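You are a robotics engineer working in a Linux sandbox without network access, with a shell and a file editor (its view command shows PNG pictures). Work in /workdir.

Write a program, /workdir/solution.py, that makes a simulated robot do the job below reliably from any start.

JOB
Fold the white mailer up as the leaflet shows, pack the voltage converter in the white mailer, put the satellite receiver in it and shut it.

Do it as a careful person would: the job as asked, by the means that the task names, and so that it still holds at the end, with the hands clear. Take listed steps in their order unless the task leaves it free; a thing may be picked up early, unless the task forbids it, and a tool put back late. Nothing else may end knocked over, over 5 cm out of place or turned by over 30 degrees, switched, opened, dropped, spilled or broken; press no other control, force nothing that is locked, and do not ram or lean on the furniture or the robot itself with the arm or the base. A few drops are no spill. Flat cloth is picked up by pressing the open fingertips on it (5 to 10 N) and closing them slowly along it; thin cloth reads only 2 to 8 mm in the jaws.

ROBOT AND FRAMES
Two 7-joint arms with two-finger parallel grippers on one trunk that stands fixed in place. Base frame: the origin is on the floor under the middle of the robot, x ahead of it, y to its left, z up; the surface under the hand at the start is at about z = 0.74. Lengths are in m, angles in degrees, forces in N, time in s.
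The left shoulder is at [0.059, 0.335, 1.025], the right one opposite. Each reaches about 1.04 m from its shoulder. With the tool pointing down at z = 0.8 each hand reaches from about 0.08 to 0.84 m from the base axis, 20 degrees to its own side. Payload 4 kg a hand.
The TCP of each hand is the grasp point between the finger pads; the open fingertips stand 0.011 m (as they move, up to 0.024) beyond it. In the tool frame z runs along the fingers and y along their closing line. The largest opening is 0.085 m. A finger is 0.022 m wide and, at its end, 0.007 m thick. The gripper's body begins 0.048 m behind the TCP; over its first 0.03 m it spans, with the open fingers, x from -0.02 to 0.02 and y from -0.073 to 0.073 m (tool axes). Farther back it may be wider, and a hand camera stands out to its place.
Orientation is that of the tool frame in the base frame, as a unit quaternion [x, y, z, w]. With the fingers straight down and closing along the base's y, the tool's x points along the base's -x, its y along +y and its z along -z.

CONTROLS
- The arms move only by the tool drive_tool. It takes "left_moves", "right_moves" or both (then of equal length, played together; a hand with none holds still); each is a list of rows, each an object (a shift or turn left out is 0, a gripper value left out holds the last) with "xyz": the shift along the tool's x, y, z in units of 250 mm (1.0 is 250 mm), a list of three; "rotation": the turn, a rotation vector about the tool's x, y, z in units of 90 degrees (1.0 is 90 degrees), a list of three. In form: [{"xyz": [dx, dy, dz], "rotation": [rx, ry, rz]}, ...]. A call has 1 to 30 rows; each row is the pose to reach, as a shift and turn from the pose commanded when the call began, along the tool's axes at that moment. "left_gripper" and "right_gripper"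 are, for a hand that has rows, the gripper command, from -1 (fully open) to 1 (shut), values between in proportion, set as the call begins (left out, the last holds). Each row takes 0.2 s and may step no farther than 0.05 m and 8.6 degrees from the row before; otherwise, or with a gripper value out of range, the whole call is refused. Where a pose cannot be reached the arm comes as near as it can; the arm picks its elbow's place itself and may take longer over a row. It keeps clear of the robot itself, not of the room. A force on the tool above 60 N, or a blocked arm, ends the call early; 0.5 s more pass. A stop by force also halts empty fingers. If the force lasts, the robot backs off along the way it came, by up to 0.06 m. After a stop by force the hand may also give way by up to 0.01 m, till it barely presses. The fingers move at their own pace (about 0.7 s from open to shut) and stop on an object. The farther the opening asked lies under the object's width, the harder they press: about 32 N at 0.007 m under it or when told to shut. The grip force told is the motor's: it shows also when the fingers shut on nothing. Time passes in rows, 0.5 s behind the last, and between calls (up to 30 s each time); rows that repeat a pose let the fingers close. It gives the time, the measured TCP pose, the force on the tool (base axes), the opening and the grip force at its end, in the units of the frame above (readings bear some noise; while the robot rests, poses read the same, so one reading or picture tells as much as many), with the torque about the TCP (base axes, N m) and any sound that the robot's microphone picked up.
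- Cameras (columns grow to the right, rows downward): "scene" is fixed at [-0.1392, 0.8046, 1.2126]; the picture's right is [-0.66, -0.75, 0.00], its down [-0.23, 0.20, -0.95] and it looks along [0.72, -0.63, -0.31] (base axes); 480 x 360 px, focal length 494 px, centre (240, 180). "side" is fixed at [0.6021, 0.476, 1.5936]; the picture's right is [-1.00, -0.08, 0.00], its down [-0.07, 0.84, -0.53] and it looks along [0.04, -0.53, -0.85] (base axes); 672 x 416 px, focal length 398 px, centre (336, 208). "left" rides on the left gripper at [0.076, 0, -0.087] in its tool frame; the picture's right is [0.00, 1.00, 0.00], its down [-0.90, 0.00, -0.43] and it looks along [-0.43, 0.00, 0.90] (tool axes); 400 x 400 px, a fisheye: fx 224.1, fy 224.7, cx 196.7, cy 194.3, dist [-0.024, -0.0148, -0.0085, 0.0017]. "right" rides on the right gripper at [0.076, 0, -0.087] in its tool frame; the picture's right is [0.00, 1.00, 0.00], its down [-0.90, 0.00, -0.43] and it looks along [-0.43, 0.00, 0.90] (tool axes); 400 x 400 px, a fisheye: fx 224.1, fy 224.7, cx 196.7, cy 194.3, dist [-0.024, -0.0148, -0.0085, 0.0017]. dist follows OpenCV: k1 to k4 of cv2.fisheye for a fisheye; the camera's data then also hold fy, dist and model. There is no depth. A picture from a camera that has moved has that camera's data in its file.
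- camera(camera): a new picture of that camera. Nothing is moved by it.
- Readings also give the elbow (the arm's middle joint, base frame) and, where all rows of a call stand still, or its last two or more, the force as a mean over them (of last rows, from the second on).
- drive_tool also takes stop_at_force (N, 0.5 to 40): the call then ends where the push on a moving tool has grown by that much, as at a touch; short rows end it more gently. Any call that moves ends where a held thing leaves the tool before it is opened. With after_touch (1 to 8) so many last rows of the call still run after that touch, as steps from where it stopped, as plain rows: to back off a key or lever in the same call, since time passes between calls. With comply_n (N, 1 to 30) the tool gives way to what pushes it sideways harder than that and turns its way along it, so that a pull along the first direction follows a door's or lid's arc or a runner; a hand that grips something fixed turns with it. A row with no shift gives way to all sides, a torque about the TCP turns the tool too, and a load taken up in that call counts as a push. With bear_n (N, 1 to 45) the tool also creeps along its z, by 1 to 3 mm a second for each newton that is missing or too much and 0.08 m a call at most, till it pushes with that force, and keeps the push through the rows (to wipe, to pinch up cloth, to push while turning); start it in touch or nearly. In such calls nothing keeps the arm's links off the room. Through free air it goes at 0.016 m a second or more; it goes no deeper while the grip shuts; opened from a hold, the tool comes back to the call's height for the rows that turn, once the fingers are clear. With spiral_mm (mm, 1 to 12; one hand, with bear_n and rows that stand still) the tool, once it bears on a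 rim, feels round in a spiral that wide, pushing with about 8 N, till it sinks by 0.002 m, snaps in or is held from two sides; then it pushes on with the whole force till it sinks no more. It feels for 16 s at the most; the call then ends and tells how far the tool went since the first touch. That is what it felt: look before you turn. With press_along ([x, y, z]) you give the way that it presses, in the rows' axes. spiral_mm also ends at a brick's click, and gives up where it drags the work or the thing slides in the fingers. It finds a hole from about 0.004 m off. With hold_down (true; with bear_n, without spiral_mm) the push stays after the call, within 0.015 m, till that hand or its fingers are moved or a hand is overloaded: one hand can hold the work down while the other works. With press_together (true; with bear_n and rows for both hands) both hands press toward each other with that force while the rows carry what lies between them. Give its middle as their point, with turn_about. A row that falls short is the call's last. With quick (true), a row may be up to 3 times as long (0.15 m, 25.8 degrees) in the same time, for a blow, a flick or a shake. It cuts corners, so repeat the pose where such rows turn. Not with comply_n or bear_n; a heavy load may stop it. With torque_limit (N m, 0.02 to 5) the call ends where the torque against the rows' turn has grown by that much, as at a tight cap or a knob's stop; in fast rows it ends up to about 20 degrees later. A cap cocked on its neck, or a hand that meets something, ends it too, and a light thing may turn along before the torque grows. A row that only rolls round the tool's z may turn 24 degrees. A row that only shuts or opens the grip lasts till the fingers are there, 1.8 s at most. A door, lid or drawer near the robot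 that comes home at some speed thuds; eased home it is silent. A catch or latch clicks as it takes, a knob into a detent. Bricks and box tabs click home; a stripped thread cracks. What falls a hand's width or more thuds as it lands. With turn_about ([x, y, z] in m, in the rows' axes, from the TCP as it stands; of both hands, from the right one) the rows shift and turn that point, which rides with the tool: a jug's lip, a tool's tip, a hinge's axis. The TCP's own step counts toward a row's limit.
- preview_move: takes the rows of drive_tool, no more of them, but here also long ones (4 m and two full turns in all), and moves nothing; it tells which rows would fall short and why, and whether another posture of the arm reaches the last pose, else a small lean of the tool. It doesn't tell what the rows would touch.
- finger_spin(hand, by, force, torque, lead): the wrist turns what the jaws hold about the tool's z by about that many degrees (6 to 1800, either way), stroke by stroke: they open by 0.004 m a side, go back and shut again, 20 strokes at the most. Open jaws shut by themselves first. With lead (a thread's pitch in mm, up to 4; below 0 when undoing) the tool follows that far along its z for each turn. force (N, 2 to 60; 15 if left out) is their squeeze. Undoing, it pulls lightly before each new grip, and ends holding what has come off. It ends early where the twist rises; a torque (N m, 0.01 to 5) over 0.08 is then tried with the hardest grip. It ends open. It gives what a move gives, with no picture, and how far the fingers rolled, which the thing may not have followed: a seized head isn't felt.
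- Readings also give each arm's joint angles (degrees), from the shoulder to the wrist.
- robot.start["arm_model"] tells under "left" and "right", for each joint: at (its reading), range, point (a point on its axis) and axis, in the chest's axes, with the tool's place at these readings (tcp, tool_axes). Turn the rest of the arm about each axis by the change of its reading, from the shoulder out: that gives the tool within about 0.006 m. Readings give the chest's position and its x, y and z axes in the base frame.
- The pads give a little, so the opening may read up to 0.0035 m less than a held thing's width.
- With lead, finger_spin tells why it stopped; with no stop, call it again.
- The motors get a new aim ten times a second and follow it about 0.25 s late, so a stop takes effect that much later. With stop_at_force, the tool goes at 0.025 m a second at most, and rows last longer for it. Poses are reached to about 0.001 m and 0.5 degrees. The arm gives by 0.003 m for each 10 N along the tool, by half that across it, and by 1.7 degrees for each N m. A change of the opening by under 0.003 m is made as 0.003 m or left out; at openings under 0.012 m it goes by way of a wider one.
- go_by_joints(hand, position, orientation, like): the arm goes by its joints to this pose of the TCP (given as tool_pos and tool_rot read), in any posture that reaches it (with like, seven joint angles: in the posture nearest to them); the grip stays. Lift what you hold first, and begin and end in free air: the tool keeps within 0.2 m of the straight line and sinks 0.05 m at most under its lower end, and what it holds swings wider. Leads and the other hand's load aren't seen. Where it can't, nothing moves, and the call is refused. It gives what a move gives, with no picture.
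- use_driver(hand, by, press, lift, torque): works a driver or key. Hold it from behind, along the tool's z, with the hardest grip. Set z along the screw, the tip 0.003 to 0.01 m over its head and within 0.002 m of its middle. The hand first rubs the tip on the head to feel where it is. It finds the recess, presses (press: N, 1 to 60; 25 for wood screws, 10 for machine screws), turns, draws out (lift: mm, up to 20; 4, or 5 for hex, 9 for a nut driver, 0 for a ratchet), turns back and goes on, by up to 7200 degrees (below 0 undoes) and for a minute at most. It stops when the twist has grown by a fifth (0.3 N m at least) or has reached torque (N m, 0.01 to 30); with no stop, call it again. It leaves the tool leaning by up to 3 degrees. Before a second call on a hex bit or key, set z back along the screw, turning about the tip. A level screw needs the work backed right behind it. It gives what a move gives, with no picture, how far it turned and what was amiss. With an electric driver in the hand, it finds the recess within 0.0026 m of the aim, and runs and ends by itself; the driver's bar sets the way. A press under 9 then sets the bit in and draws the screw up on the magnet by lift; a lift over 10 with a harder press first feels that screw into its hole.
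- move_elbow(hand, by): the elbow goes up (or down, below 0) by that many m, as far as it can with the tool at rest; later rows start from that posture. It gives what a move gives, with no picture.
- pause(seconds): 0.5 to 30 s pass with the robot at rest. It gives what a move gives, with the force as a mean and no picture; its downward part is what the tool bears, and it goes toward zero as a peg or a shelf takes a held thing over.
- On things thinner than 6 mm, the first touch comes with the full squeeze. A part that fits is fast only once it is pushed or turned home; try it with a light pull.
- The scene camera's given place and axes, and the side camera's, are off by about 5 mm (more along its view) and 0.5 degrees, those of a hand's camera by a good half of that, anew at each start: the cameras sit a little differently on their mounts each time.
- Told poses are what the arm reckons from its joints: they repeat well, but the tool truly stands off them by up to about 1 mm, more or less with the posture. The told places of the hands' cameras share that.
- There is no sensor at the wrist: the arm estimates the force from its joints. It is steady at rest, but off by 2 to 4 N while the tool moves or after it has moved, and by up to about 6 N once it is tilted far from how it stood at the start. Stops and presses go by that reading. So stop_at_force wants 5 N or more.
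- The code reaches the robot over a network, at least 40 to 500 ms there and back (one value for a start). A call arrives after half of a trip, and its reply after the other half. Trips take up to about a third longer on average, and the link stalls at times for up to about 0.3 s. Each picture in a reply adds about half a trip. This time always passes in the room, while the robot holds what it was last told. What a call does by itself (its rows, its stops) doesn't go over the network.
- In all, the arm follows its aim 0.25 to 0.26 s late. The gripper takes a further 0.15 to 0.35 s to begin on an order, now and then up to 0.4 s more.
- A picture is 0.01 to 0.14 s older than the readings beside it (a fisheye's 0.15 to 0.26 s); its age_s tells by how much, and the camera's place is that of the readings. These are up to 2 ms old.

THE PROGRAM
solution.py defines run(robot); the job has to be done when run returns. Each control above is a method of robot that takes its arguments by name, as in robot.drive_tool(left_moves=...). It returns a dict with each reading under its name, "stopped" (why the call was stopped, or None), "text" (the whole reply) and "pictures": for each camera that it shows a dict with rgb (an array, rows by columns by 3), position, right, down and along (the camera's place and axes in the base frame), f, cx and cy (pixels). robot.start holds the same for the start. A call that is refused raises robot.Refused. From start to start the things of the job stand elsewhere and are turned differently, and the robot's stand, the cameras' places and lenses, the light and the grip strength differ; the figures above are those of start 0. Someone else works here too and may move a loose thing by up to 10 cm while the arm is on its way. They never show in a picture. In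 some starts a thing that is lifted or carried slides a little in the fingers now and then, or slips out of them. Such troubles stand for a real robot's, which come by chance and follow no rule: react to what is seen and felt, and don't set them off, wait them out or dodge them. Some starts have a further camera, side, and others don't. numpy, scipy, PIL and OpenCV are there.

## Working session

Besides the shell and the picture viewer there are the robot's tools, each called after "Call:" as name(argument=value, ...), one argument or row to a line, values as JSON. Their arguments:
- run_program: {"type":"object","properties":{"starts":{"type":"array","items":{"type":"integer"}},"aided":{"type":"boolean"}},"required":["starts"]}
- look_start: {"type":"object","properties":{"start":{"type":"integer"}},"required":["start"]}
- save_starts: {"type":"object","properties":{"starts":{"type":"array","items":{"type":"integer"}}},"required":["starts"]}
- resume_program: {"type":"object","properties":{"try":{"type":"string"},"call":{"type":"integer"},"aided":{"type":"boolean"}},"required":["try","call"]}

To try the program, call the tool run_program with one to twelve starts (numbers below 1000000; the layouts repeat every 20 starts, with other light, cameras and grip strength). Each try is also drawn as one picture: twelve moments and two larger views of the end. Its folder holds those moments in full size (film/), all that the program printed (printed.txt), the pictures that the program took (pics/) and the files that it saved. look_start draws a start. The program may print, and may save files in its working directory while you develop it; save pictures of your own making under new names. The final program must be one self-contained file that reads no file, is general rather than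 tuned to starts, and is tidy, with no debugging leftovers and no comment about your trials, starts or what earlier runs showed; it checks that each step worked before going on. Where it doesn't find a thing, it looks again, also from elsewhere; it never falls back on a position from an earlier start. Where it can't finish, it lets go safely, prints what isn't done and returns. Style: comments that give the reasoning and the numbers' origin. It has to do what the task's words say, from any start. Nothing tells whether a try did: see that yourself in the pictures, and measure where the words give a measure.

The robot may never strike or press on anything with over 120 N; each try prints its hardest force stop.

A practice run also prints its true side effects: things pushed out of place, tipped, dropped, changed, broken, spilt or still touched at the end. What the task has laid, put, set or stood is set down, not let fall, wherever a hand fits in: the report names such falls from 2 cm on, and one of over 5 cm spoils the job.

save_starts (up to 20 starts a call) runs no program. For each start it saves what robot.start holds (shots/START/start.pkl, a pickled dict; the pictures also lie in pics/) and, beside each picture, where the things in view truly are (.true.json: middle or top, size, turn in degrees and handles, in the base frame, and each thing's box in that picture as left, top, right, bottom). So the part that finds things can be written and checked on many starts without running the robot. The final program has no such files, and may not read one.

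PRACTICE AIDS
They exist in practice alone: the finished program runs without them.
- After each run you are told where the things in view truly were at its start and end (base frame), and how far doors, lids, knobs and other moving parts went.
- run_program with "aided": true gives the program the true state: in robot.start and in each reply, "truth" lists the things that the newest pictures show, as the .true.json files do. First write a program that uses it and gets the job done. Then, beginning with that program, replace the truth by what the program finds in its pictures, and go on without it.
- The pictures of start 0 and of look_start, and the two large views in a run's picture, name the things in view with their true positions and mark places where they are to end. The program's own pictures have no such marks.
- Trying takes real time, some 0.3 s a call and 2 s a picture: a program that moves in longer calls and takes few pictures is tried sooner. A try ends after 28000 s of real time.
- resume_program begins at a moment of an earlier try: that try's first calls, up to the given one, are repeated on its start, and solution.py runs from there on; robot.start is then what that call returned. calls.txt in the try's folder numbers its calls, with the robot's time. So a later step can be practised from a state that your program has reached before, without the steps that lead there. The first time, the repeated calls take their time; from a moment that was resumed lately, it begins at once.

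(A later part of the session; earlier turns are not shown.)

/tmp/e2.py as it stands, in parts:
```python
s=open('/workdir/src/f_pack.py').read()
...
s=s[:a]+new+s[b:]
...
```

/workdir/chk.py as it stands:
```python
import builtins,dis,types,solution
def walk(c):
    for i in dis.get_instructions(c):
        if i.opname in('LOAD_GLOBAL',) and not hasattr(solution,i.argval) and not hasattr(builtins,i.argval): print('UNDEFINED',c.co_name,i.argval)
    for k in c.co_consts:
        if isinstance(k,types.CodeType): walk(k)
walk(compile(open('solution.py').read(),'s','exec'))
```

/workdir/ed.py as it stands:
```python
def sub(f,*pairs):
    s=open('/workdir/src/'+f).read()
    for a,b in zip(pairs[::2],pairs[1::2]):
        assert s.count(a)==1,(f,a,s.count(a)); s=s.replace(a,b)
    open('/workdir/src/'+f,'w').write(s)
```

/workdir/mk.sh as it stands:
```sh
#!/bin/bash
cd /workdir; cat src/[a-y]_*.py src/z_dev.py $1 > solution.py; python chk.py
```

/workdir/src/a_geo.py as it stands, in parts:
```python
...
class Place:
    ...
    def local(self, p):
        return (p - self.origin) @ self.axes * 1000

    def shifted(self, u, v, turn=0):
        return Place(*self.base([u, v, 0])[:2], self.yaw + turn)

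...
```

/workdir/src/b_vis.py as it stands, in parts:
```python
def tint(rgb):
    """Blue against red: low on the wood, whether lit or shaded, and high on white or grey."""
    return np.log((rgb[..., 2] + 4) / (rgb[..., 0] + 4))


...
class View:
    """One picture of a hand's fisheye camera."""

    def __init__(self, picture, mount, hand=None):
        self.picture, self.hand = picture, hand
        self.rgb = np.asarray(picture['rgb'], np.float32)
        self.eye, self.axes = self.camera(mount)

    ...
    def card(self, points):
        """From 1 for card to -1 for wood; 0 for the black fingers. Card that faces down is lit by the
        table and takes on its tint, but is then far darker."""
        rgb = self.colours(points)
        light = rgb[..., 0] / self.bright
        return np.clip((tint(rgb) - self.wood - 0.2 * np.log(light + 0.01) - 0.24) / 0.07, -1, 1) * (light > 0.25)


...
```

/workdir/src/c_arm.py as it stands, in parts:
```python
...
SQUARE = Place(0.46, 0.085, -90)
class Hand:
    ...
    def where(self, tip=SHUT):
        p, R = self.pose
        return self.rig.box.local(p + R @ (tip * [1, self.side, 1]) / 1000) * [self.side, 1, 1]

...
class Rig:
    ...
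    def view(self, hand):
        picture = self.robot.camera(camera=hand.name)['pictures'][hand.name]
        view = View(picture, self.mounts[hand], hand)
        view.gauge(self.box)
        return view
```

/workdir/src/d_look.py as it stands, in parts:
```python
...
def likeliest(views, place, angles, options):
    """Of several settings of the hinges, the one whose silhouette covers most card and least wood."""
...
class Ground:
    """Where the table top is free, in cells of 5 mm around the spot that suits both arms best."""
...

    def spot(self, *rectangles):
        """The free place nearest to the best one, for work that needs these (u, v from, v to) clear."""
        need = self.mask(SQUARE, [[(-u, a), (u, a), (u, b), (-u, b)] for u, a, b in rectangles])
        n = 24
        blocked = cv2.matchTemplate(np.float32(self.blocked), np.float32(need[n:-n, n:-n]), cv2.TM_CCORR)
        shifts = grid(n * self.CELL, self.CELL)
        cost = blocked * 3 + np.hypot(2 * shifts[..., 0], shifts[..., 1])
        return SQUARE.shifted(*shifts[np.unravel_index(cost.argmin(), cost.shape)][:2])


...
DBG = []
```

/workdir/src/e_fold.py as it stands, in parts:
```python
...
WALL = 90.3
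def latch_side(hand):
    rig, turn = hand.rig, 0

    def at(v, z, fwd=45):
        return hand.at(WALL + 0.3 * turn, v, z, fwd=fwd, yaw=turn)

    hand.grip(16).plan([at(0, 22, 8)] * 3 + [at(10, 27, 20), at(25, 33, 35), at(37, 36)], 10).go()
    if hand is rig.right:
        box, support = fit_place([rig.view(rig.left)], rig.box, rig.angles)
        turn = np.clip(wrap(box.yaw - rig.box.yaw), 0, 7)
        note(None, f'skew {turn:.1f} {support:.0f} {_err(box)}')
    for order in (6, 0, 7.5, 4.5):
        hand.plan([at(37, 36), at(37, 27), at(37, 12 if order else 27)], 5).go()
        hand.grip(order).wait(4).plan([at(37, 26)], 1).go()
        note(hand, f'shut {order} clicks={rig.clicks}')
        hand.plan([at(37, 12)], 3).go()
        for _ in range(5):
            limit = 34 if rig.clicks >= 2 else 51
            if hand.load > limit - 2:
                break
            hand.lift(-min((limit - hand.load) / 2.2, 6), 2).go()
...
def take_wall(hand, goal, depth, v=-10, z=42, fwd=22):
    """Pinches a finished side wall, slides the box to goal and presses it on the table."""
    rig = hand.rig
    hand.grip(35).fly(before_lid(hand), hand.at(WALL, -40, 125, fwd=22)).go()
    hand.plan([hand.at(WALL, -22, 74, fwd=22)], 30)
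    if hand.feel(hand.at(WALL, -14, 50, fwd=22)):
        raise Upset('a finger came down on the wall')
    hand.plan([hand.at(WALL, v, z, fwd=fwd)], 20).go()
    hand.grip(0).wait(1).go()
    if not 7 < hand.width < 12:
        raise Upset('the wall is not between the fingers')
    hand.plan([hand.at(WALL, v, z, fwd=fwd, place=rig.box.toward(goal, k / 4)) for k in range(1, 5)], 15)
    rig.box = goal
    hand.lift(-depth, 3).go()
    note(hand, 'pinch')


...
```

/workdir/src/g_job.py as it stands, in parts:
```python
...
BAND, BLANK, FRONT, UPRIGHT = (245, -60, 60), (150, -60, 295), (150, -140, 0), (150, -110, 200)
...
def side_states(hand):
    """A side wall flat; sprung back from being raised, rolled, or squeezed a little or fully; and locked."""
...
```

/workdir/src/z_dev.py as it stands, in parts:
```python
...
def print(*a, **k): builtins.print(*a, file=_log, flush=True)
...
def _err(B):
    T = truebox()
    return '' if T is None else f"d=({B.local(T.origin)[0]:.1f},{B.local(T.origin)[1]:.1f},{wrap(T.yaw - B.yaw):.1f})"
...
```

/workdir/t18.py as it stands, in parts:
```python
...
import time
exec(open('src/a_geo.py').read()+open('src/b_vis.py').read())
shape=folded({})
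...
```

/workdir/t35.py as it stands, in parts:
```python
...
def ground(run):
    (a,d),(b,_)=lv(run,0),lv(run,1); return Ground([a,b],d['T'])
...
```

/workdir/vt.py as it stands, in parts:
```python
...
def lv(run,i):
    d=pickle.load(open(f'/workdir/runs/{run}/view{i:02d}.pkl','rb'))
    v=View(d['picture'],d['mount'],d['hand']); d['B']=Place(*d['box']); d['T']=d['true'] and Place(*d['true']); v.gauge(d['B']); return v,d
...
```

```bash
cd /workdir; python - <<'E'
from ed import sub
sub('e_fold.py','''    rig, turn = hand.rig, 0

    def at(v, z, fwd=45):
        return hand.at(WALL + 0.3 * turn, v, z, fwd=fwd, yaw=turn)
''','''    rig = hand.rig

    def at(v, z, fwd=45):
        return hand.at(WALL, v, z, fwd=fwd)
''','''        note(None, f'skew {turn:.1f} {support:.0f} {_err(box)}')
''','''        note(None, f'skew {turn:.1f} {support:.0f} {_err(box)}')
        rig.box = rig.box.shifted(WALL, 20, turn).shifted(-WALL, -20)
''')
sub('b_vis.py','''    def __init__(self, picture, mount, hand=None):
        self.picture, self.hand = picture, hand
''','''    def __init__(self, picture, mount, hand=None, ground=None):
        self.picture, self.hand, self.ground = picture, hand, ground
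''','''        return np.clip((tint(rgb) - self.wood - 0.2 * np.log(light + 0.01) - 0.24) / 0.07, -1, 1) * (light > 0.25)
''','''        card = np.clip((tint(rgb) - self.wood - 0.2 * np.log(light + 0.01) - 0.24) / 0.07, -1, 1) * (light > 0.25)
        return np.where(self.ground.is_blocked(points) & (light < 0.55), -0.3, card) if self.ground else card
''')
sub('c_arm.py','View(picture, self.mounts[hand], hand)','View(picture, self.mounts[hand], hand, self.ground)')
sub('d_look.py','''    def spot(self, *rectangles):''','''    def is_blocked(self, points):
        cells = np.clip((SQUARE.local(points) + self.HALF) / self.CELL + 0.5, 0, len(self.blocked) - 1).astype(int)
        return self.blocked[cells[..., 1], cells[..., 0]] > 0

    def spot(self, *rectangles):''')
E
cat > t38.py <<'E'
# replay the judgements of saved runs with and without the ground
from vt import *
import re,ast
def note(*a): pass
class R: pass
class H:
    def __init__(s,n): s.name=n
for run in sys.argv[1:]:
    vs=[lv(run,i) for i in range(4)]; G=Ground([v for v,d in vs],vs[0][1]['T'] or vs[2][1]['T']); out=[]
    for l in open(f'runs/{run}/log.txt'):
        m=re.match(r'\[\d+/(\d+)\] \S+ judge (\{.*\}) (\d+)',l)
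        if not m: continue
        i=int(m[1]); was=ast.literal_eval(m[2]); k=list(was)
        pair=[lv(run,j) for j in (i-1,i)]
        if pair[0][1]['hand']==pair[1][1]['hand'] or pair[1][1]['n']-pair[0][1]['n']>1: pair=pair[1:]
        d=pair[-1][1]; tr=d['truth']
        if 'lid' in k: opts=[dict(lid=91, flap=88)]+[dict(lid=lid, flap=flap) for lid in range(0, 73, 8) for flap in (-40, 0, 30, 56, 90, 120)] if was['lid']>20 else [dict(lid=lid, flap=flap) for lid in range(-1, 16, 2) for flap in (0, 25, 54)]
        elif 'outer' in k[0]: opts=side_states(H(k[0].split()[0]))
        elif k[0] in('front','back'): opts=[{k[0]:a} for a in range(0,88,3)]
        else: opts=[{k[0]:0},{k[0]:90}]
        res=[]
        for g in (None,G):
            for v,_ in pair: v.ground=g
            b=likeliest([v for v,_ in pair],d['T'] or d['B'],d['angles'],opts); s=np.sort(DBG[-1]); res.append((b,round(s[-1]-s[-2])))
        if res[0][0]!=res[1][0] or (len(opts)<10 and res[1][1]<150): out.append(f'  {i} {list(res[0][0].values())} {res[0][1]} -> {res[1]}')
    print(run, 'spot x',[round(G.spot(*r).x,3) for r in ((BAND,BLANK,FRONT),(BAND,BLANK),(BAND,UPRIGHT),(UPRIGHT,))],'y',round(G.spot(BAND,UPRIGHT).y,3)); print('\n'.join(out[:8]))
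E
python t38.py 078_start{61,64,65,67,69,70,73,76,79} 2>&1 | cut -c1-200
```

```text
078_start61 spot x [np.float64(0.54), np.float64(0.46), np.float64(0.51), np.float64(0.51)] y 0.085
  30 [0] 78 -> ({'left front ear': 90}, 285)
  33 [0] 68 -> ({'left front ear': 90}, 285)
  36 [0] 78 -> ({'left front ear': 90}, 281)
  39 [0] 75 -> ({'left front ear': 90}, 280)
078_start64 spot x [np.float64(0.37), np.float64(0.37), np.float64(0.46), np.float64(0.46)] y 0.085

078_start65 spot x [np.float64(0.46), np.float64(0.46), np.float64(0.46), np.float64(0.46)] y 0.085

078_start67 spot x [np.float64(0.46), np.float64(0.46), np.float64(0.46), np.float64(0.46)] y 0.085

078_start69 spot x [np.float64(0.54), np.float64(0.46), np.float64(0.51), np.float64(0.51)] y 0.085
  32 [0] 7 -> ({'left front ear': 90}, 384)
  35 [0] 5 -> ({'left front ear': 90}, 412)
  69 [15, 54] 23 -> ({'lid': 9, 'flap': 54}, 284)
  75 [72, 0] 496 -> ({'lid': 91, 'flap': 88}, 117)
  77 [72, 0] 504 -> ({'lid': 91, 'flap': 88}, 157)
  79 [72, 0] 477 -> ({'lid': 91, 'flap': 88}, 136)
  81 [72, 0] 476 -> ({'lid': 91, 'flap': 88}, 133)
078_start70 spot x [np.float64(0.46), np.float64(0.46), np.float64(0.46), np.float64(0.46)] y 0.085

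078_start73 spot x [np.float64(0.395), np.float64(0.395), np.float64(0.46), np.float64(0.46)] y 0.085

078_start76 spot x [np.float64(0.54), np.float64(0.46), np.float64(0.51), np.float64(0.51)] y 0.085
  34 [0] 6 -> ({'left front ear': 90}, 338)
  71 [15, 54] 40 -> ({'lid': 9, 'flap': 54}, 5)
  77 [72, 0] 400 -> ({'lid': 91, 'flap': 88}, 163)
  79 [72, 0] 405 -> ({'lid': 91, 'flap': 88}, 231)
  81 [72, 0] 476 -> ({'lid': 91, 'flap': 88}, 121)
  83 [72, 0] 474 -> ({'lid': 91, 'flap': 88}, 120)
078_start79 spot x [np.float64(0.46), np.float64(0.46), np.float64(0.46), np.float64(0.46)] y 0.085
```

```bash
cd /workdir && ./mk.sh && wc -l src/*.py solution.py && ls runs | tail -20
```

```text
   102 src/a_geo.py
   154 src/b_vis.py
   209 src/c_arm.py
   137 src/d_look.py
   374 src/e_fold.py
   145 src/f_pack.py
   344 src/g_job.py
    88 src/z_dev.py
  1553 solution.py
  3106 total
076_start71
077_start53
078_start61
078_start64
078_start65
078_start67
078_start69
078_start70
078_start73
078_start74
078_start76
078_start79
079_start74
080_start74
081_start74
082_start74
083_start74
084_start74
085_start74
086_start74
```

```bash
cd /workdir && cat src/a_geo.py src/b_vis.py
```

```text
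import cv2
import numpy as np
from scipy.optimize import least_squares
from scipy.spatial.transform import Rotation

TABLE = 0.74
X, Y, Z = np.eye(3)


def sind(a):
    return np.sin(np.radians(a))


def cosd(a):
    return np.cos(np.radians(a))


def unit(v):
    return v / np.linalg.norm(v, axis=-1, keepdims=True)


def rot(axis, degrees):
    return Rotation.from_rotvec(np.asarray(axis) * np.radians(degrees)).as_matrix()


def turn_between(a, b):
    """The turn from orientation a to b, as a rotation vector in a's axes."""
    return Rotation.from_matrix(a.T @ b).as_rotvec()


def wrap(degrees, period=360):
    return (degrees + period / 2) % period - period / 2


class Place:
    """Where a thing lies on the table. Its own axes are u, v, z, in mm; at yaw -90
    u points to the robot's right and v away from it."""

    def __init__(self, x, y, yaw):
        self.x, self.y, self.yaw = x, y, yaw
        self.origin = np.array([x, y, TABLE])
        self.axes = rot(Z, yaw)

    def base(self, q):
        return self.origin + np.asarray(q, float) @ self.axes.T / 1000

    def local(self, p):
        return (p - self.origin) @ self.axes * 1000

    def shifted(self, u, v, turn=0):
        return Place(*self.base([u, v, 0])[:2], self.yaw + turn)

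    def toward(self, other, part):
        x, y, _ = self.origin + (other.origin - self.origin) * part
        return Place(x, y, self.yaw + wrap(other.yaw - self.yaw) * part)

    def near(self, other, mm, degrees):
        return (np.linalg.norm(self.local(other.origin)) < mm
                and abs(wrap(self.yaw - other.yaw)) < degrees)


CARD = 3.0


def panel_table():
    """name: (parent, a point on the hinge, the hinge's axis, outline), on the flat blank."""
    def both_sides(half):
        return half + [(-u, v) for u, v in reversed(half)]

    panels = {
        'floor': (None, (0, 0), X, both_sides([(93.4, -54), (93.4, 54)])),
        'front': ('floor', (0, -54), -X, both_sides([(5, -106), (12, -114.5), (90, -114.5), (90, -54)])),
        'back': ('floor', (0, 54), X, both_sides([(90, 54), (90, 115)])),
        'lid': ('back', (0, 115), X, both_sides([(82, 115), (82, 219.5)])),
        'flap': ('lid', (0, 219.5), X, both_sides([(77, 219.5), (77, 255), (71, 268), (58, 274)])),
    }
    tabs = [(u, v + middle) for middle in (-28, 28) for u, v in ((219, -11), (222.8, -9), (222.8, 9), (219, 11))]
    for side, s in (('right', 1), ('left', -1)):
        ear = [(90, 57), (139, 57), (139, 97), (115, 112), (90, 112)]
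        for name, parent, outline in (
                ('outer', 'floor', [(93.4, -54), (154.3, -54), (154.3, 54), (93.4, 54)]),
                ('top', side + ' outer', [(154.3, -52), (161, -52), (161, 52), (154.3, 52)]),
                ('inner', side + ' top', [(161, -51), (219, -48)] + tabs + [(219, 48), (161, 51)]),
                ('front ear', 'front', [(u, -v) for u, v in ear]),
                ('back ear', 'back', ear),
                ('wing', 'lid', [(82, 117), (95, 120), (110, 130), (123, 144), (134, 160), (134, 194), (82, 212)])):
            panels[f'{side} {name}'] = (parent, (s * outline[0][0], 0), -s * Y, [(s * u, v) for u, v in outline])
    return panels


PANELS = panel_table()


def folded(angles):
    """name: (corners, normal) of each panel's middle plane, with the hinges at these angles."""
    frames, shape = {None: (np.eye(3), np.zeros(3))}, {}
    for name, (parent, point, axis, outline) in PANELS.items():
        R0, t0 = frames[parent]
        R, hinge = rot(axis, angles.get(name, 0)), np.array([*point, CARD / 2])
        R, t = frames[name] = R0 @ R, R0 @ (hinge - R @ hinge) + t0
        shape[name] = np.c_[outline, np.full(len(outline), CARD / 2)] @ R.T + t, R[:, 2]
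    return shape


def tint(rgb):
    """Blue against red: low on the wood, whether lit or shaded, and high on white or grey."""
    return np.log((rgb[..., 2] + 4) / (rgb[..., 0] + 4))


def grid(half, cell):
    """Points (u, v, 0) of a square top view; u grows with the column and v with the row."""
    u, v = np.meshgrid(*[np.arange(-half, half + cell / 2, cell)] * 2)
    return np.stack([u, v, 0 * u], -1)


class View:
    """One picture of a hand's fisheye camera."""

    def __init__(self, picture, mount, hand=None, ground=None):
        self.picture, self.hand, self.ground = picture, hand, ground
        self.rgb = np.asarray(picture['rgb'], np.float32)
        self.eye, self.axes = self.camera(mount)

    def camera(self, mount):
        """The camera's place, given its mount's error: a shift (mm) and a turn (degrees) in its own axes."""
        axes = Rotation.from_matrix(np.array([self.picture[k] for k in ('right', 'down', 'along')]).T)
        return (self.picture['position'] + axes.apply(mount[:3] / 1000),
                (axes * Rotation.from_rotvec(np.radians(mount[3:]))).as_matrix())

    def rays(self, points):
        return unit((points - self.eye) @ self.axes)

    def colours(self, points):
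        """What the picture shows at a 2D array of points (base frame); black where it has nothing."""
        p, d = self.picture, self.rays(points)
        off = np.arccos(np.clip(d[..., 2], -1, 1))
        bent = off * (1 + sum(k * off ** (2 * i + 2) for i, k in enumerate(p['dist'])))
        scale = np.where(off < np.radians(56), bent / np.maximum(np.sin(off), 1e-9), 1e3)
        return cv2.remap(self.rgb, np.float32(p['cx'] + p['f'] * d[..., 0] * scale),
                         np.float32(p['cy'] + p['fy'] * d[..., 1] * scale), cv2.INTER_LINEAR)

    def onto(self, points, z=TABLE):
        """Where the lines of sight through these points meet the level z."""
        d = points - self.eye
        return self.eye + d * (z - self.eye[2]) / np.minimum(d[..., 2:], -0.01)

    def gauge(self, place):
        """Takes the wood's tint and brightness from around a place."""
        rgb = self.colours(place.base(grid(330, 10))).reshape(-1, 3)
        rgb = rgb[rgb[:, 0] > 0.4 * np.percentile(rgb[:, 0], 90)]
        self.wood = np.percentile(tint(rgb), 25)
        self.bright = np.median(rgb[tint(rgb) < self.wood + 0.1, 0])

    def kinds(self, rgb):
        """1 for white, -1 for wood, 0 for what is too dark to tell."""
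        return np.where(tint(rgb) > self.wood + 0.28, 1, -1) * (rgb[..., 0] > 0.4 * self.bright)

    def card(self, points):
        """From 1 for card to -1 for wood; 0 for the black fingers. Card that faces down is lit by the
        table and takes on its tint, but is then far darker."""
        rgb = self.colours(points)
        light = rgb[..., 0] / self.bright
        card = np.clip((tint(rgb) - self.wood - 0.2 * np.log(light + 0.01) - 0.24) / 0.07, -1, 1) * (light > 0.25)
        return np.where(self.ground.is_blocked(points) & (light < 0.55), -0.3, card) if self.ground else card


def faces(view, place, shape):
    """The face that each panel turns to the camera. Only the faces are white: cut edges are brown."""
    eye = place.local(view.eye)
    return {name: corners + normal * np.sign((eye - corners[0]) @ normal) * CARD / 2
            for name, (corners, normal) in shape.items()}


def shadows(view, place, shape):
    """Each panel's outline as the camera sees it against the table, in the place's axes."""
    return {name: place.local(view.onto(place.base(corners)))[:, :2] for name, corners in faces(view, place, shape).items()}


def stencil(outlines, half, cell):
    mask = np.zeros((int(2 * half / cell) + 1,) * 2, np.uint8)
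    for outline in outlines:
        cv2.fillPoly(mask, [np.int32(np.round((np.clip(outline, -5000, 5000) + half) / cell * 16))], 1, shift=4)
    return mask


def rough_place(views, guess, angles, reach, turns):
    """Slides the mailer's silhouette over the top views: card inside it, wood in a band around it."""
    cell, half = 5, 300
    shape, sure, best = folded(angles), settled(angles), (-np.inf, guess)
    for turn in turns:
        place, match = guess.shifted(0, 0, turn), 0
        for view in views:
            outlines = shadows(view, place, shape)
            inside = stencil([outlines[name] for name in outlines if name in sure], half, cell)
            band = cv2.dilate(inside, np.ones((9, 9), np.uint8)) > stencil(outlines.values(), half, cell)
            match += cv2.matchTemplate(np.float32(view.card(place.base(grid(half + reach, cell)))),
                                       np.float32(inside / inside.sum() - band / band.sum()), cv2.TM_CCORR)
        _, score, _, (column, row) = cv2.minMaxLoc(match)
        if score > best[0]:
            best = score, place.shifted(column * cell - reach, row * cell - reach)
    return best[1]


def find_edges(view, place, shape, reach):
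    """Looks across the silhouette every 4 mm, up to reach mm either way, for the step from card to
    wood. Gives each step's ray and the edge it belongs to, and how many spots were looked at."""
    outlines = shadows(view, place, shape)
    half = 400
    mask = stencil(outlines.values(), half, 1)
    spots, normals, edges, names = [], [], [], []
    for name, corners in faces(view, place, shape).items():
        outline = outlines[name]
        sense = np.sign(cv2.contourArea(np.float32(outline), True))
        for i in range(len(outline)):
            a, b = outline[i - 1], outline[i]
            length = np.linalg.norm(b - a)
            for s in np.arange(3, min(length, 500) - 2, 4):
                spots.append(a + (b - a) * s / length)
                normals.append(sense * np.array([b[1] - a[1], a[0] - b[0]]) / length)
                edges.append((corners[i - 1], corners[i]) if sense > 0 else (corners[i], corners[i - 1]))
                names.append(name)
    spots, normals, edges, names = map(np.array, (spots, normals, edges, names))
    outer = np.abs(spots).max(1) < half - 12
    for gap in (2, 5, 8):
        column, row = np.clip(np.round(spots + gap * normals + half), 0, 2 * half).astype(int).T
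        outer &= mask[row, column] == 0
    spots, normals, edges, names = spots[outer], normals[outer], edges[outer], names[outer]

    offsets = np.arange(-reach - 6, reach + 6.1, 0.5)
    across = spots[:, None] + offsets[:, None] * normals[:, None]
    rgb = view.colours(place.base(np.concatenate([across, 0 * across[..., :1]], -1)))
    means = cv2.blur(rgb, (7, 1))
    inside, outside = means[:, :-18], means[:, 18:]
    usable = (view.kinds(inside) != 0) & (view.kinds(outside) == -1)
    white = cv2.blur(np.clip((tint(rgb) - view.wood - 0.1) / 0.3, 0, 1), (9, 1))
    steps = (white[:, 5:-13] - white[:, 13:-5]) * usable
    rows, best = np.arange(len(spots)), steps.argmax(1)
    inside, outside = inside[rows, best], outside[rows, best]
    found = (steps[rows, best] > 0.35) & (tint(inside) - tint(outside) > 0.2)
    # Blue beyond the wood's share of it is nil on the wood and mixes linearly across the blurred edge.
    share = outside[:, 2] / np.maximum(outside[:, 0], 1)
    window = rgb[rows[:, None], best[:, None] + np.arange(2, 17)]
    level = (window[..., 2] - share[:, None] * window[..., 0]) / np.maximum(inside[:, 2] - share * inside[:, 0], 1)[:, None]
    at = offsets[best + 2] + 0.5 * (np.clip(2 * level - 0.5, 0, 1).sum(1) - 0.5)
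    points = spots + at[:, None] * normals
    rays = view.rays(place.base(np.c_[points, 0 * at]))
    return rays[found], edges[found], names[found], len(spots)


def misses(eye, axes, place, rays, edges):
    """By how many mm each ray passes outside its edge."""
    eye, rays = place.local(eye), rays @ axes.T @ place.axes
    a, b = edges[:, 0] - eye, edges[:, 1] - eye
    across = unit(np.cross(a, b))
    distance = np.linalg.norm(np.cross(a, unit(b - a)), axis=1) / np.maximum(np.linalg.norm(np.cross(rays, unit(b - a)), axis=1), 0.2)
    return distance * (across * rays).sum(1)
```

```bash
cd /workdir && cat src/c_arm.py src/d_look.py
```

```text
class Upset(Exception):
    """A step went otherwise than planned."""


def finger_reach(width):
    """How far the fingertips stand beyond the TCP, in mm: they swing on links of 37 by 44 mm."""
    return 11 + np.sqrt(37 ** 2 + 44 ** 2 - (37 - (85.3 - width) / 2) ** 2) - 44


def fingertip(width=0, finger=0):
    """In the tool's axes: the gripping edge of one fingertip (+1 or -1), or the middle between them."""
    return np.array([0, finger * width / 2, finger_reach(width)])


SHUT = fingertip()
DOWNWARD = np.array([-Y, -X, -Z]).T
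SQUARE = Place(0.46, 0.085, -90)


class Hand:
    """One arm. Poses are written for the right hand in the mailer's axes, and mirrored for the left."""

    def __init__(self, rig, name, side):
        self.rig, self.name, self.side = rig, name, side
        self.queue, self.opening, self.carrying = [], None, False
        self.aim = self.pose

    def reading(self, key):
        return np.array(self.rig.reply[f'{self.name}_{key}'])

    @property
    def pose(self):
        return self.reading('tool_pos'), Rotation.from_quat(self.reading('tool_rot')).as_matrix()

    @property
    def width(self):
        return 1000 * self.reading('grip_width')

    @property
    def load(self):
        return self.reading('ft_force')[2]

    def at(self, u, v, z, out=0, fwd=0, roll=0, yaw=0, tip=SHUT, place=None):
        """The pose with the point tip of the tool at (u, v, z). The wrist leans outward by out and
        toward the robot by fwd; the camera faces the robot at roll 0, and the other hand at 90."""
        place = place or self.rig.box
        mirror, own = np.array([self.side, 1, 1]), np.array([1, self.side, 1])
        R = rot(Z, yaw) @ rot(X, fwd) @ rot(Y, out) @ rot(Z, -roll) @ DOWNWARD
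        R = place.axes @ (mirror[:, None] * R * own)
        return place.base(mirror * [u, v, z]) - R @ (own * tip) / 1000, R

    def in_reach(self, pose):
        """Leans a pose about the fingertips till the arm is neither stretched nor doubled up."""
        p, R = pose
        shoulder, tips = np.array([0.059, -0.335 * self.side, 1.025]), p + R @ SHUT / 1000
        for lean in sorted(range(-30, 40, 2), key=abs):
            leaned = rot(unit(np.cross(tips - shoulder, Z)), lean) @ R
            if 0.31 < np.linalg.norm(tips - 0.334 * leaned[:, 2] - shoulder) < 0.715:
                break
        return tips - leaned @ SHUT / 1000, leaned

    def where(self, tip=SHUT):
        p, R = self.pose
        return self.rig.box.local(p + R @ (tip * [1, self.side, 1]) / 1000) * [self.side, 1, 1]

    @property
    def last(self):
        return self.queue[-1] if self.queue else self.aim

    def grip(self, width):
        self.opening = width
        return self

    def plan(self, poses, step=40):
        """Queues straight moves through the poses, at most step mm and 8 degrees to a row."""
        for p, R in poses:
            p0, R0 = self.last
            turn = turn_between(R0, R)
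            n = max(1, int(np.ceil(max(np.linalg.norm(p - p0) * 1000 / step, np.degrees(np.linalg.norm(turn)) / 8) - 1e-6)))
            self.queue += [(p0 + (p - p0) * k / n, R0 @ Rotation.from_rotvec(turn * k / n).as_matrix())
                           for k in range(1, n + 1)]
        return self

    def wait(self, rows):
        return self.plan([self.last] * rows)

    def lift(self, mm, step=30):
        p, R = self.last
        return self.plan([(p + Z * mm / 1000, R)], step)

    def bearing(self, R):
        """The roll of an orientation, counted the way round that the last joint can take."""
        x = swing(R[:, 2], -Z).apply(R[:, 0])
        return wrap(np.degrees(np.arctan2(x[1] * self.side, -x[0])) - 120) + 120

    def fly(self, *poses):
        """Queues quick rows through free air."""
        for p, R in poses:
            p0, R0 = self.last
            lean = swing(R0[:, 2], R[:, 2])
            roll = np.degrees(turn_between(lean.as_matrix() @ R0, R)[2])
            wanted = (self.bearing(R) - self.bearing(R0)) * self.side
            roll = wanted + wrap(roll - wanted)
            n = int(np.ceil(max(np.linalg.norm(p - p0) / 0.05, np.hypot(np.degrees(lean.magnitude()), roll) / 16) - 1e-6))
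            self.queue += [(p0 + (p - p0) * k / n, (lean ** (k / n)).as_matrix() @ R0 @ rot(Z, roll * k / n))
                           for k in range(1, n + 1)]
        self.rig.quick = bool(self.queue) or self.rig.quick
        return self

    def go(self):
        self.rig.play()

    def feel(self, pose):
        """Moves slowly toward a pose and tells whether something was touched on the way."""
        self.go()
        self.plan([pose], 5)
        return self.rig.play(stop_at_force=10)

    def go_like(self, pose, joints):
        """Goes through free air by the joints, which also settles where the elbow is."""
        p, R = pose
        try:
            self.rig.call('go_by_joints', hand=self.name, position=p.tolist(),
                          orientation=Rotation.from_matrix(R).as_quat().tolist(), like=[float(q) for q in joints])
        except Upset:
            self.fly(pose).go()
        else:
            self.aim = pose
            self.rig.true_up([self])


def swing(a, b):
    """The shortest turn from direction a to b."""
    axis = np.cross(a, b)
    size = np.linalg.norm(axis)
    return Rotation.from_rotvec(axis / max(size, 1e-9) * np.arctan2(size, a @ b))


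class Rig:
    """The robot, with what is known of the mailer."""

    def __init__(self, robot):
        self.robot, self.reply = robot, robot.start
        self.left, self.right = self.hands = Hand(self, 'left', -1), Hand(self, 'right', 1)
        self.quick, self.clicks = False, 0
        self.mounts = {hand: np.zeros(6) for hand in self.hands}
        self.box, self.angles = SQUARE, {}
        self.ground, self.views, self.tries, self.slot = None, [], 0, 0

    def other(self, hand):
        return self.left if hand is self.right else self.right

    def call(self, control, **arguments):
        try:
            self.reply = getattr(self.robot, control)(**arguments)
        except self.robot.Refused as refusal:
            raise Upset(f'a move was refused: {refusal}')
        self.clicks += sum(line.count('click') for line in self.reply['text'].splitlines() if line.startswith('heard'))

    def play(self, **options):
        """Plays both hands' queues together. Tells whether they ended at an awaited touch."""
        quick, self.quick = self.quick, False
        while any(hand.queue for hand in self.hands):
            n = min(30, max(len(hand.queue) for hand in self.hands))
            arguments, moving = {'quick': True} if quick else dict(options), {}
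            for hand in self.hands:
                if not hand.queue:
                    continue
                poses, (p0, R0) = (hand.queue + [hand.last] * n)[:n], hand.aim
                arguments[hand.name + '_moves'] = [
                    {'xyz': (R0.T @ (p - p0) / 0.25).tolist(), 'rotation': (turn_between(R0, R) / (np.pi / 2)).tolist()}
                    for p, R in poses]
                if hand.opening is not None:
                    arguments[hand.name + '_gripper'], hand.opening = 1 - 2 * hand.opening / 85, None
                moving[hand] = poses
            self.call('drive_tool', **arguments)
            stopped = self.reply['stopped']
            # Fingers that slide off a wall count as having lost a load; that is no reason to give up.
            halted = stopped and ('left the tool' not in stopped or any(hand.carrying for hand in self.hands))
            for hand, poses in moving.items():
                rest, hand.queue, hand.aim = hand.queue, [], hand.pose if stopped else poses[-1]
                if not stopped:
                    hand.queue = rest[n:]
                elif not halted:
                    hand.plan(rest[np.argmin([np.linalg.norm(p - hand.aim[0]) for p, _ in poses]):], 20)
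            if halted and not options:
                raise Upset(stopped)
            if halted:
                return True
            if quick and not any(hand.queue for hand in self.hands):
                self.true_up(moving)
        return False

    def true_up(self, hands):
        """In free air the hand is where it was told to be; if it is not, the count of the aim has slipped."""
        for hand in hands:
            (p, R), aim = hand.pose, hand.aim
            if np.linalg.norm(p - aim[0]) > 0.002 or np.linalg.norm(turn_between(R, aim[1])) > 0.015:
                hand.aim = p, R
                hand.plan([aim])
        self.play()

    def view(self, hand):
        picture = self.robot.camera(camera=hand.name)['pictures'][hand.name]
        view = View(picture, self.mounts[hand], hand, self.ground)
        view.gauge(self.box)
        return view


def settled(angles):
    """The panels whose place is sure: those lying flat, and the walls once a side wall holds them."""
    sure = {None}
    for name, (parent, *_) in PANELS.items():
        walled = angles.get(name) == 90 and name.split()[-1] in ('front', 'back', 'outer', 'top')
        if parent in sure and (walled or not angles.get(name)) and not (name == 'lid' and angles.get('back')):
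            sure.add(name)
    return sure


def fit_place(views, place, angles, reaches=(14, 6, 3)):
    """Moves the model till its edges lie on those seen. Gives the place and the mm of edge that agree."""
    shape, sure = folded(angles), list(settled(angles) - {None})
    for reach in reaches:
        sightings = []
        for view in views:
            rays, edges, names, _ = find_edges(view, place, shape, reach)
            keep = np.isin(names, sure)
            sightings.append((view, rays[keep], edges[keep]))

        def errors(x):
            return np.concatenate([misses(view.eye, view.axes, place.shifted(*x), rays, edges)
                                   for view, rays, edges in sightings] + [x / 30])

        result = least_squares(errors, np.zeros(3), loss='soft_l1', f_scale=0.5)
        place = place.shifted(*result.x)
    normals = unit(result.jac[:-3, :2][np.abs(result.fun[:-3]) < 1.5])
    return place, 4 * np.linalg.eigvalsh(normals.T @ normals)[0]


def find_place(views, guess, angles):
    """Tries the mailer where it was, and where its silhouette matches best within 130 mm."""
    rough = rough_place(views, guess, angles, 130, range(-40, 41, 5))
    rough = rough_place(views, rough, angles, 30, range(-6, 7, 3))
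    stayed, moved = (fit_place(views, start, angles) for start in (guess, rough))
    return moved if moved[1] > 1.3 * stayed[1] else stayed


def likeliest(views, place, angles, options):
    """Of several settings of the hinges, the one whose silhouette covers most card and least wood."""
    half, cell = 286, 2
    points, scores = grid(half, cell), np.zeros(len(options))
    for view in views:
        card = view.card(place.base(points)) * (np.abs(points[..., 0]) < 250)
        scores += [(card * stencil(shadows(view, place, folded(angles | option)).values(), half, cell)).sum()
                   for option in options]
    DBG.append(scores)
    return options[scores.argmax()]


def fit_mounts(views, place, mounts):
    """Finds how each camera truly sits on its hand, from views of the flat blank at several rolls."""
    shape, hands = folded({}), list(mounts)
    x = np.concatenate([mounts[hand] for hand in hands])
    for reach in (14, 6, 3):
        sightings = [(view, *find_edges(view, place, shape, reach)[:2]) for view in views]

        def errors(y):
            found = [misses(*view.camera(y[4 + 6 * hands.index(view.hand):][:6]), place.shifted(*y[:3]), rays, edges) - y[3]
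                     for view, rays, edges in sightings]
            return np.concatenate(found + [y[4:] / np.tile([1, 1, 2, 0.1, 0.1, 0.1], 2) * 0.5])

        result = least_squares(errors, np.r_[np.zeros(4), x], loss='soft_l1', f_scale=0.5)
        place, x = place.shifted(*result.x[:3]), result.x[4:]
        mounts = dict(zip(hands, x.reshape(2, 6)))
        for view in views:
            view.eye, view.axes = view.camera(mounts[view.hand])
    return place, mounts, np.median(np.abs(result.fun))


class Ground:
    """Where the table top is free, in cells of 5 mm around the spot that suits both arms best."""
    HALF, CELL = 450, 5

    def __init__(self, views, blank):
        points = SQUARE.base(grid(self.HALF, self.CELL))
        free = self.mask(blank, [c[:, :2] for c, _ in folded({}).values()], 15)
        for view in views:
            rgb, above_fingers = view.colours(points), view.rays(points)[..., 1] < 0.07
            free |= (view.kinds(rgb) == -1) & (rgb[..., 0] > 0.6 * view.bright) & above_fingers
        self.blocked = cv2.morphologyEx(1 - free, cv2.MORPH_OPEN, np.ones((3, 3), np.uint8))

    def mask(self, place, outlines, margin=0):
        outlines = [SQUARE.local(place.base(np.c_[o, np.zeros(len(o))]))[:, :2] for o in outlines]
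        return cv2.dilate(stencil(outlines, self.HALF, self.CELL), np.ones((2 * margin // self.CELL + 1,) * 2, np.uint8))

    def is_blocked(self, points):
        cells = np.clip((SQUARE.local(points) + self.HALF) / self.CELL + 0.5, 0, len(self.blocked) - 1).astype(int)
        return self.blocked[cells[..., 1], cells[..., 0]] > 0

    def spot(self, *rectangles):
        """The free place nearest to the best one, for work that needs these (u, v from, v to) clear."""
        need = self.mask(SQUARE, [[(-u, a), (u, a), (u, b), (-u, b)] for u, a, b in rectangles])
        n = 24
        blocked = cv2.matchTemplate(np.float32(self.blocked), np.float32(need[n:-n, n:-n]), cv2.TM_CCORR)
        shifts = grid(n * self.CELL, self.CELL)
        cost = blocked * 3 + np.hypot(2 * shifts[..., 0], shifts[..., 1])
        return SQUARE.shifted(*shifts[np.unravel_index(cost.argmin(), cost.shape)][:2])


DEVICES = {'voltage converter': (52, 74), 'satellite receiver': (48, 70)}
LABEL = (51, 28)


def spot_devices(view, around, half, top):
    """name: place of each device in view whose top lies about top mm over the table. Its v is its long axis."""
    rgb = view.colours(around.base(grid(half, 1) + [0, 0, top]))
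    light, groups = np.minimum(rgb[..., 0], rgb[..., 2]), []
    for level in np.geomspace(25, 245, 30):
        for contour in cv2.findContours(np.uint8(light > level), cv2.RETR_LIST, cv2.CHAIN_APPROX_NONE)[0]:
            area = cv2.contourArea(contour, True)
            if not 900 < -area < 4500:
                continue
            middle, (a, b), turn = cv2.minAreaRect(contour)
            misfit = min(np.abs(np.subtract((max(a, b), min(a, b)), size)).max() for size in (LABEL, (72, 50)))
            if misfit < 6 and -area > 0.8 * a * b:
                group = next((g for g in groups if np.hypot(*np.subtract(g[0][:2], middle)) < 8), None)
                if group is None:
                    groups.append(group := [])
                group.append((*middle, turn + 90 * (a > b)))
    found = {}
    for group in sorted(groups, key=len):
        column, row, turn = np.array(group).T
        place = around.shifted(np.median(column) - half, np.median(row) - half, turn[0] + np.median(wrap(turn - turn[0], 180)))
        points = grid(32, 1) + [0, 0, top]
        rgb, u, v = view.colours(place.base(points)), np.abs(points[..., 0]), np.abs(points[..., 1])
        text, margin, case = (u < 8) & (v < 19), (u > 9) & (u < 13) & (v < 22), (u < 22) & ((u > 17) | (v > 28))
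        printed = rgb[text, 2].mean() / rgb[margin, 2].mean()
        green = np.log((rgb[..., 1] + 4) / (rgb[..., 0] + 4))
        blue = np.percentile(green[case], 70) - np.median(green[margin])
        DBG.append((place, len(group), printed, blue, np.median(tint(rgb[margin])) - view.wood))
        if printed < 0.98:
            found['satellite receiver' if blue > 0.17 else 'voltage converter'] = place
    return found
DBG = []
```

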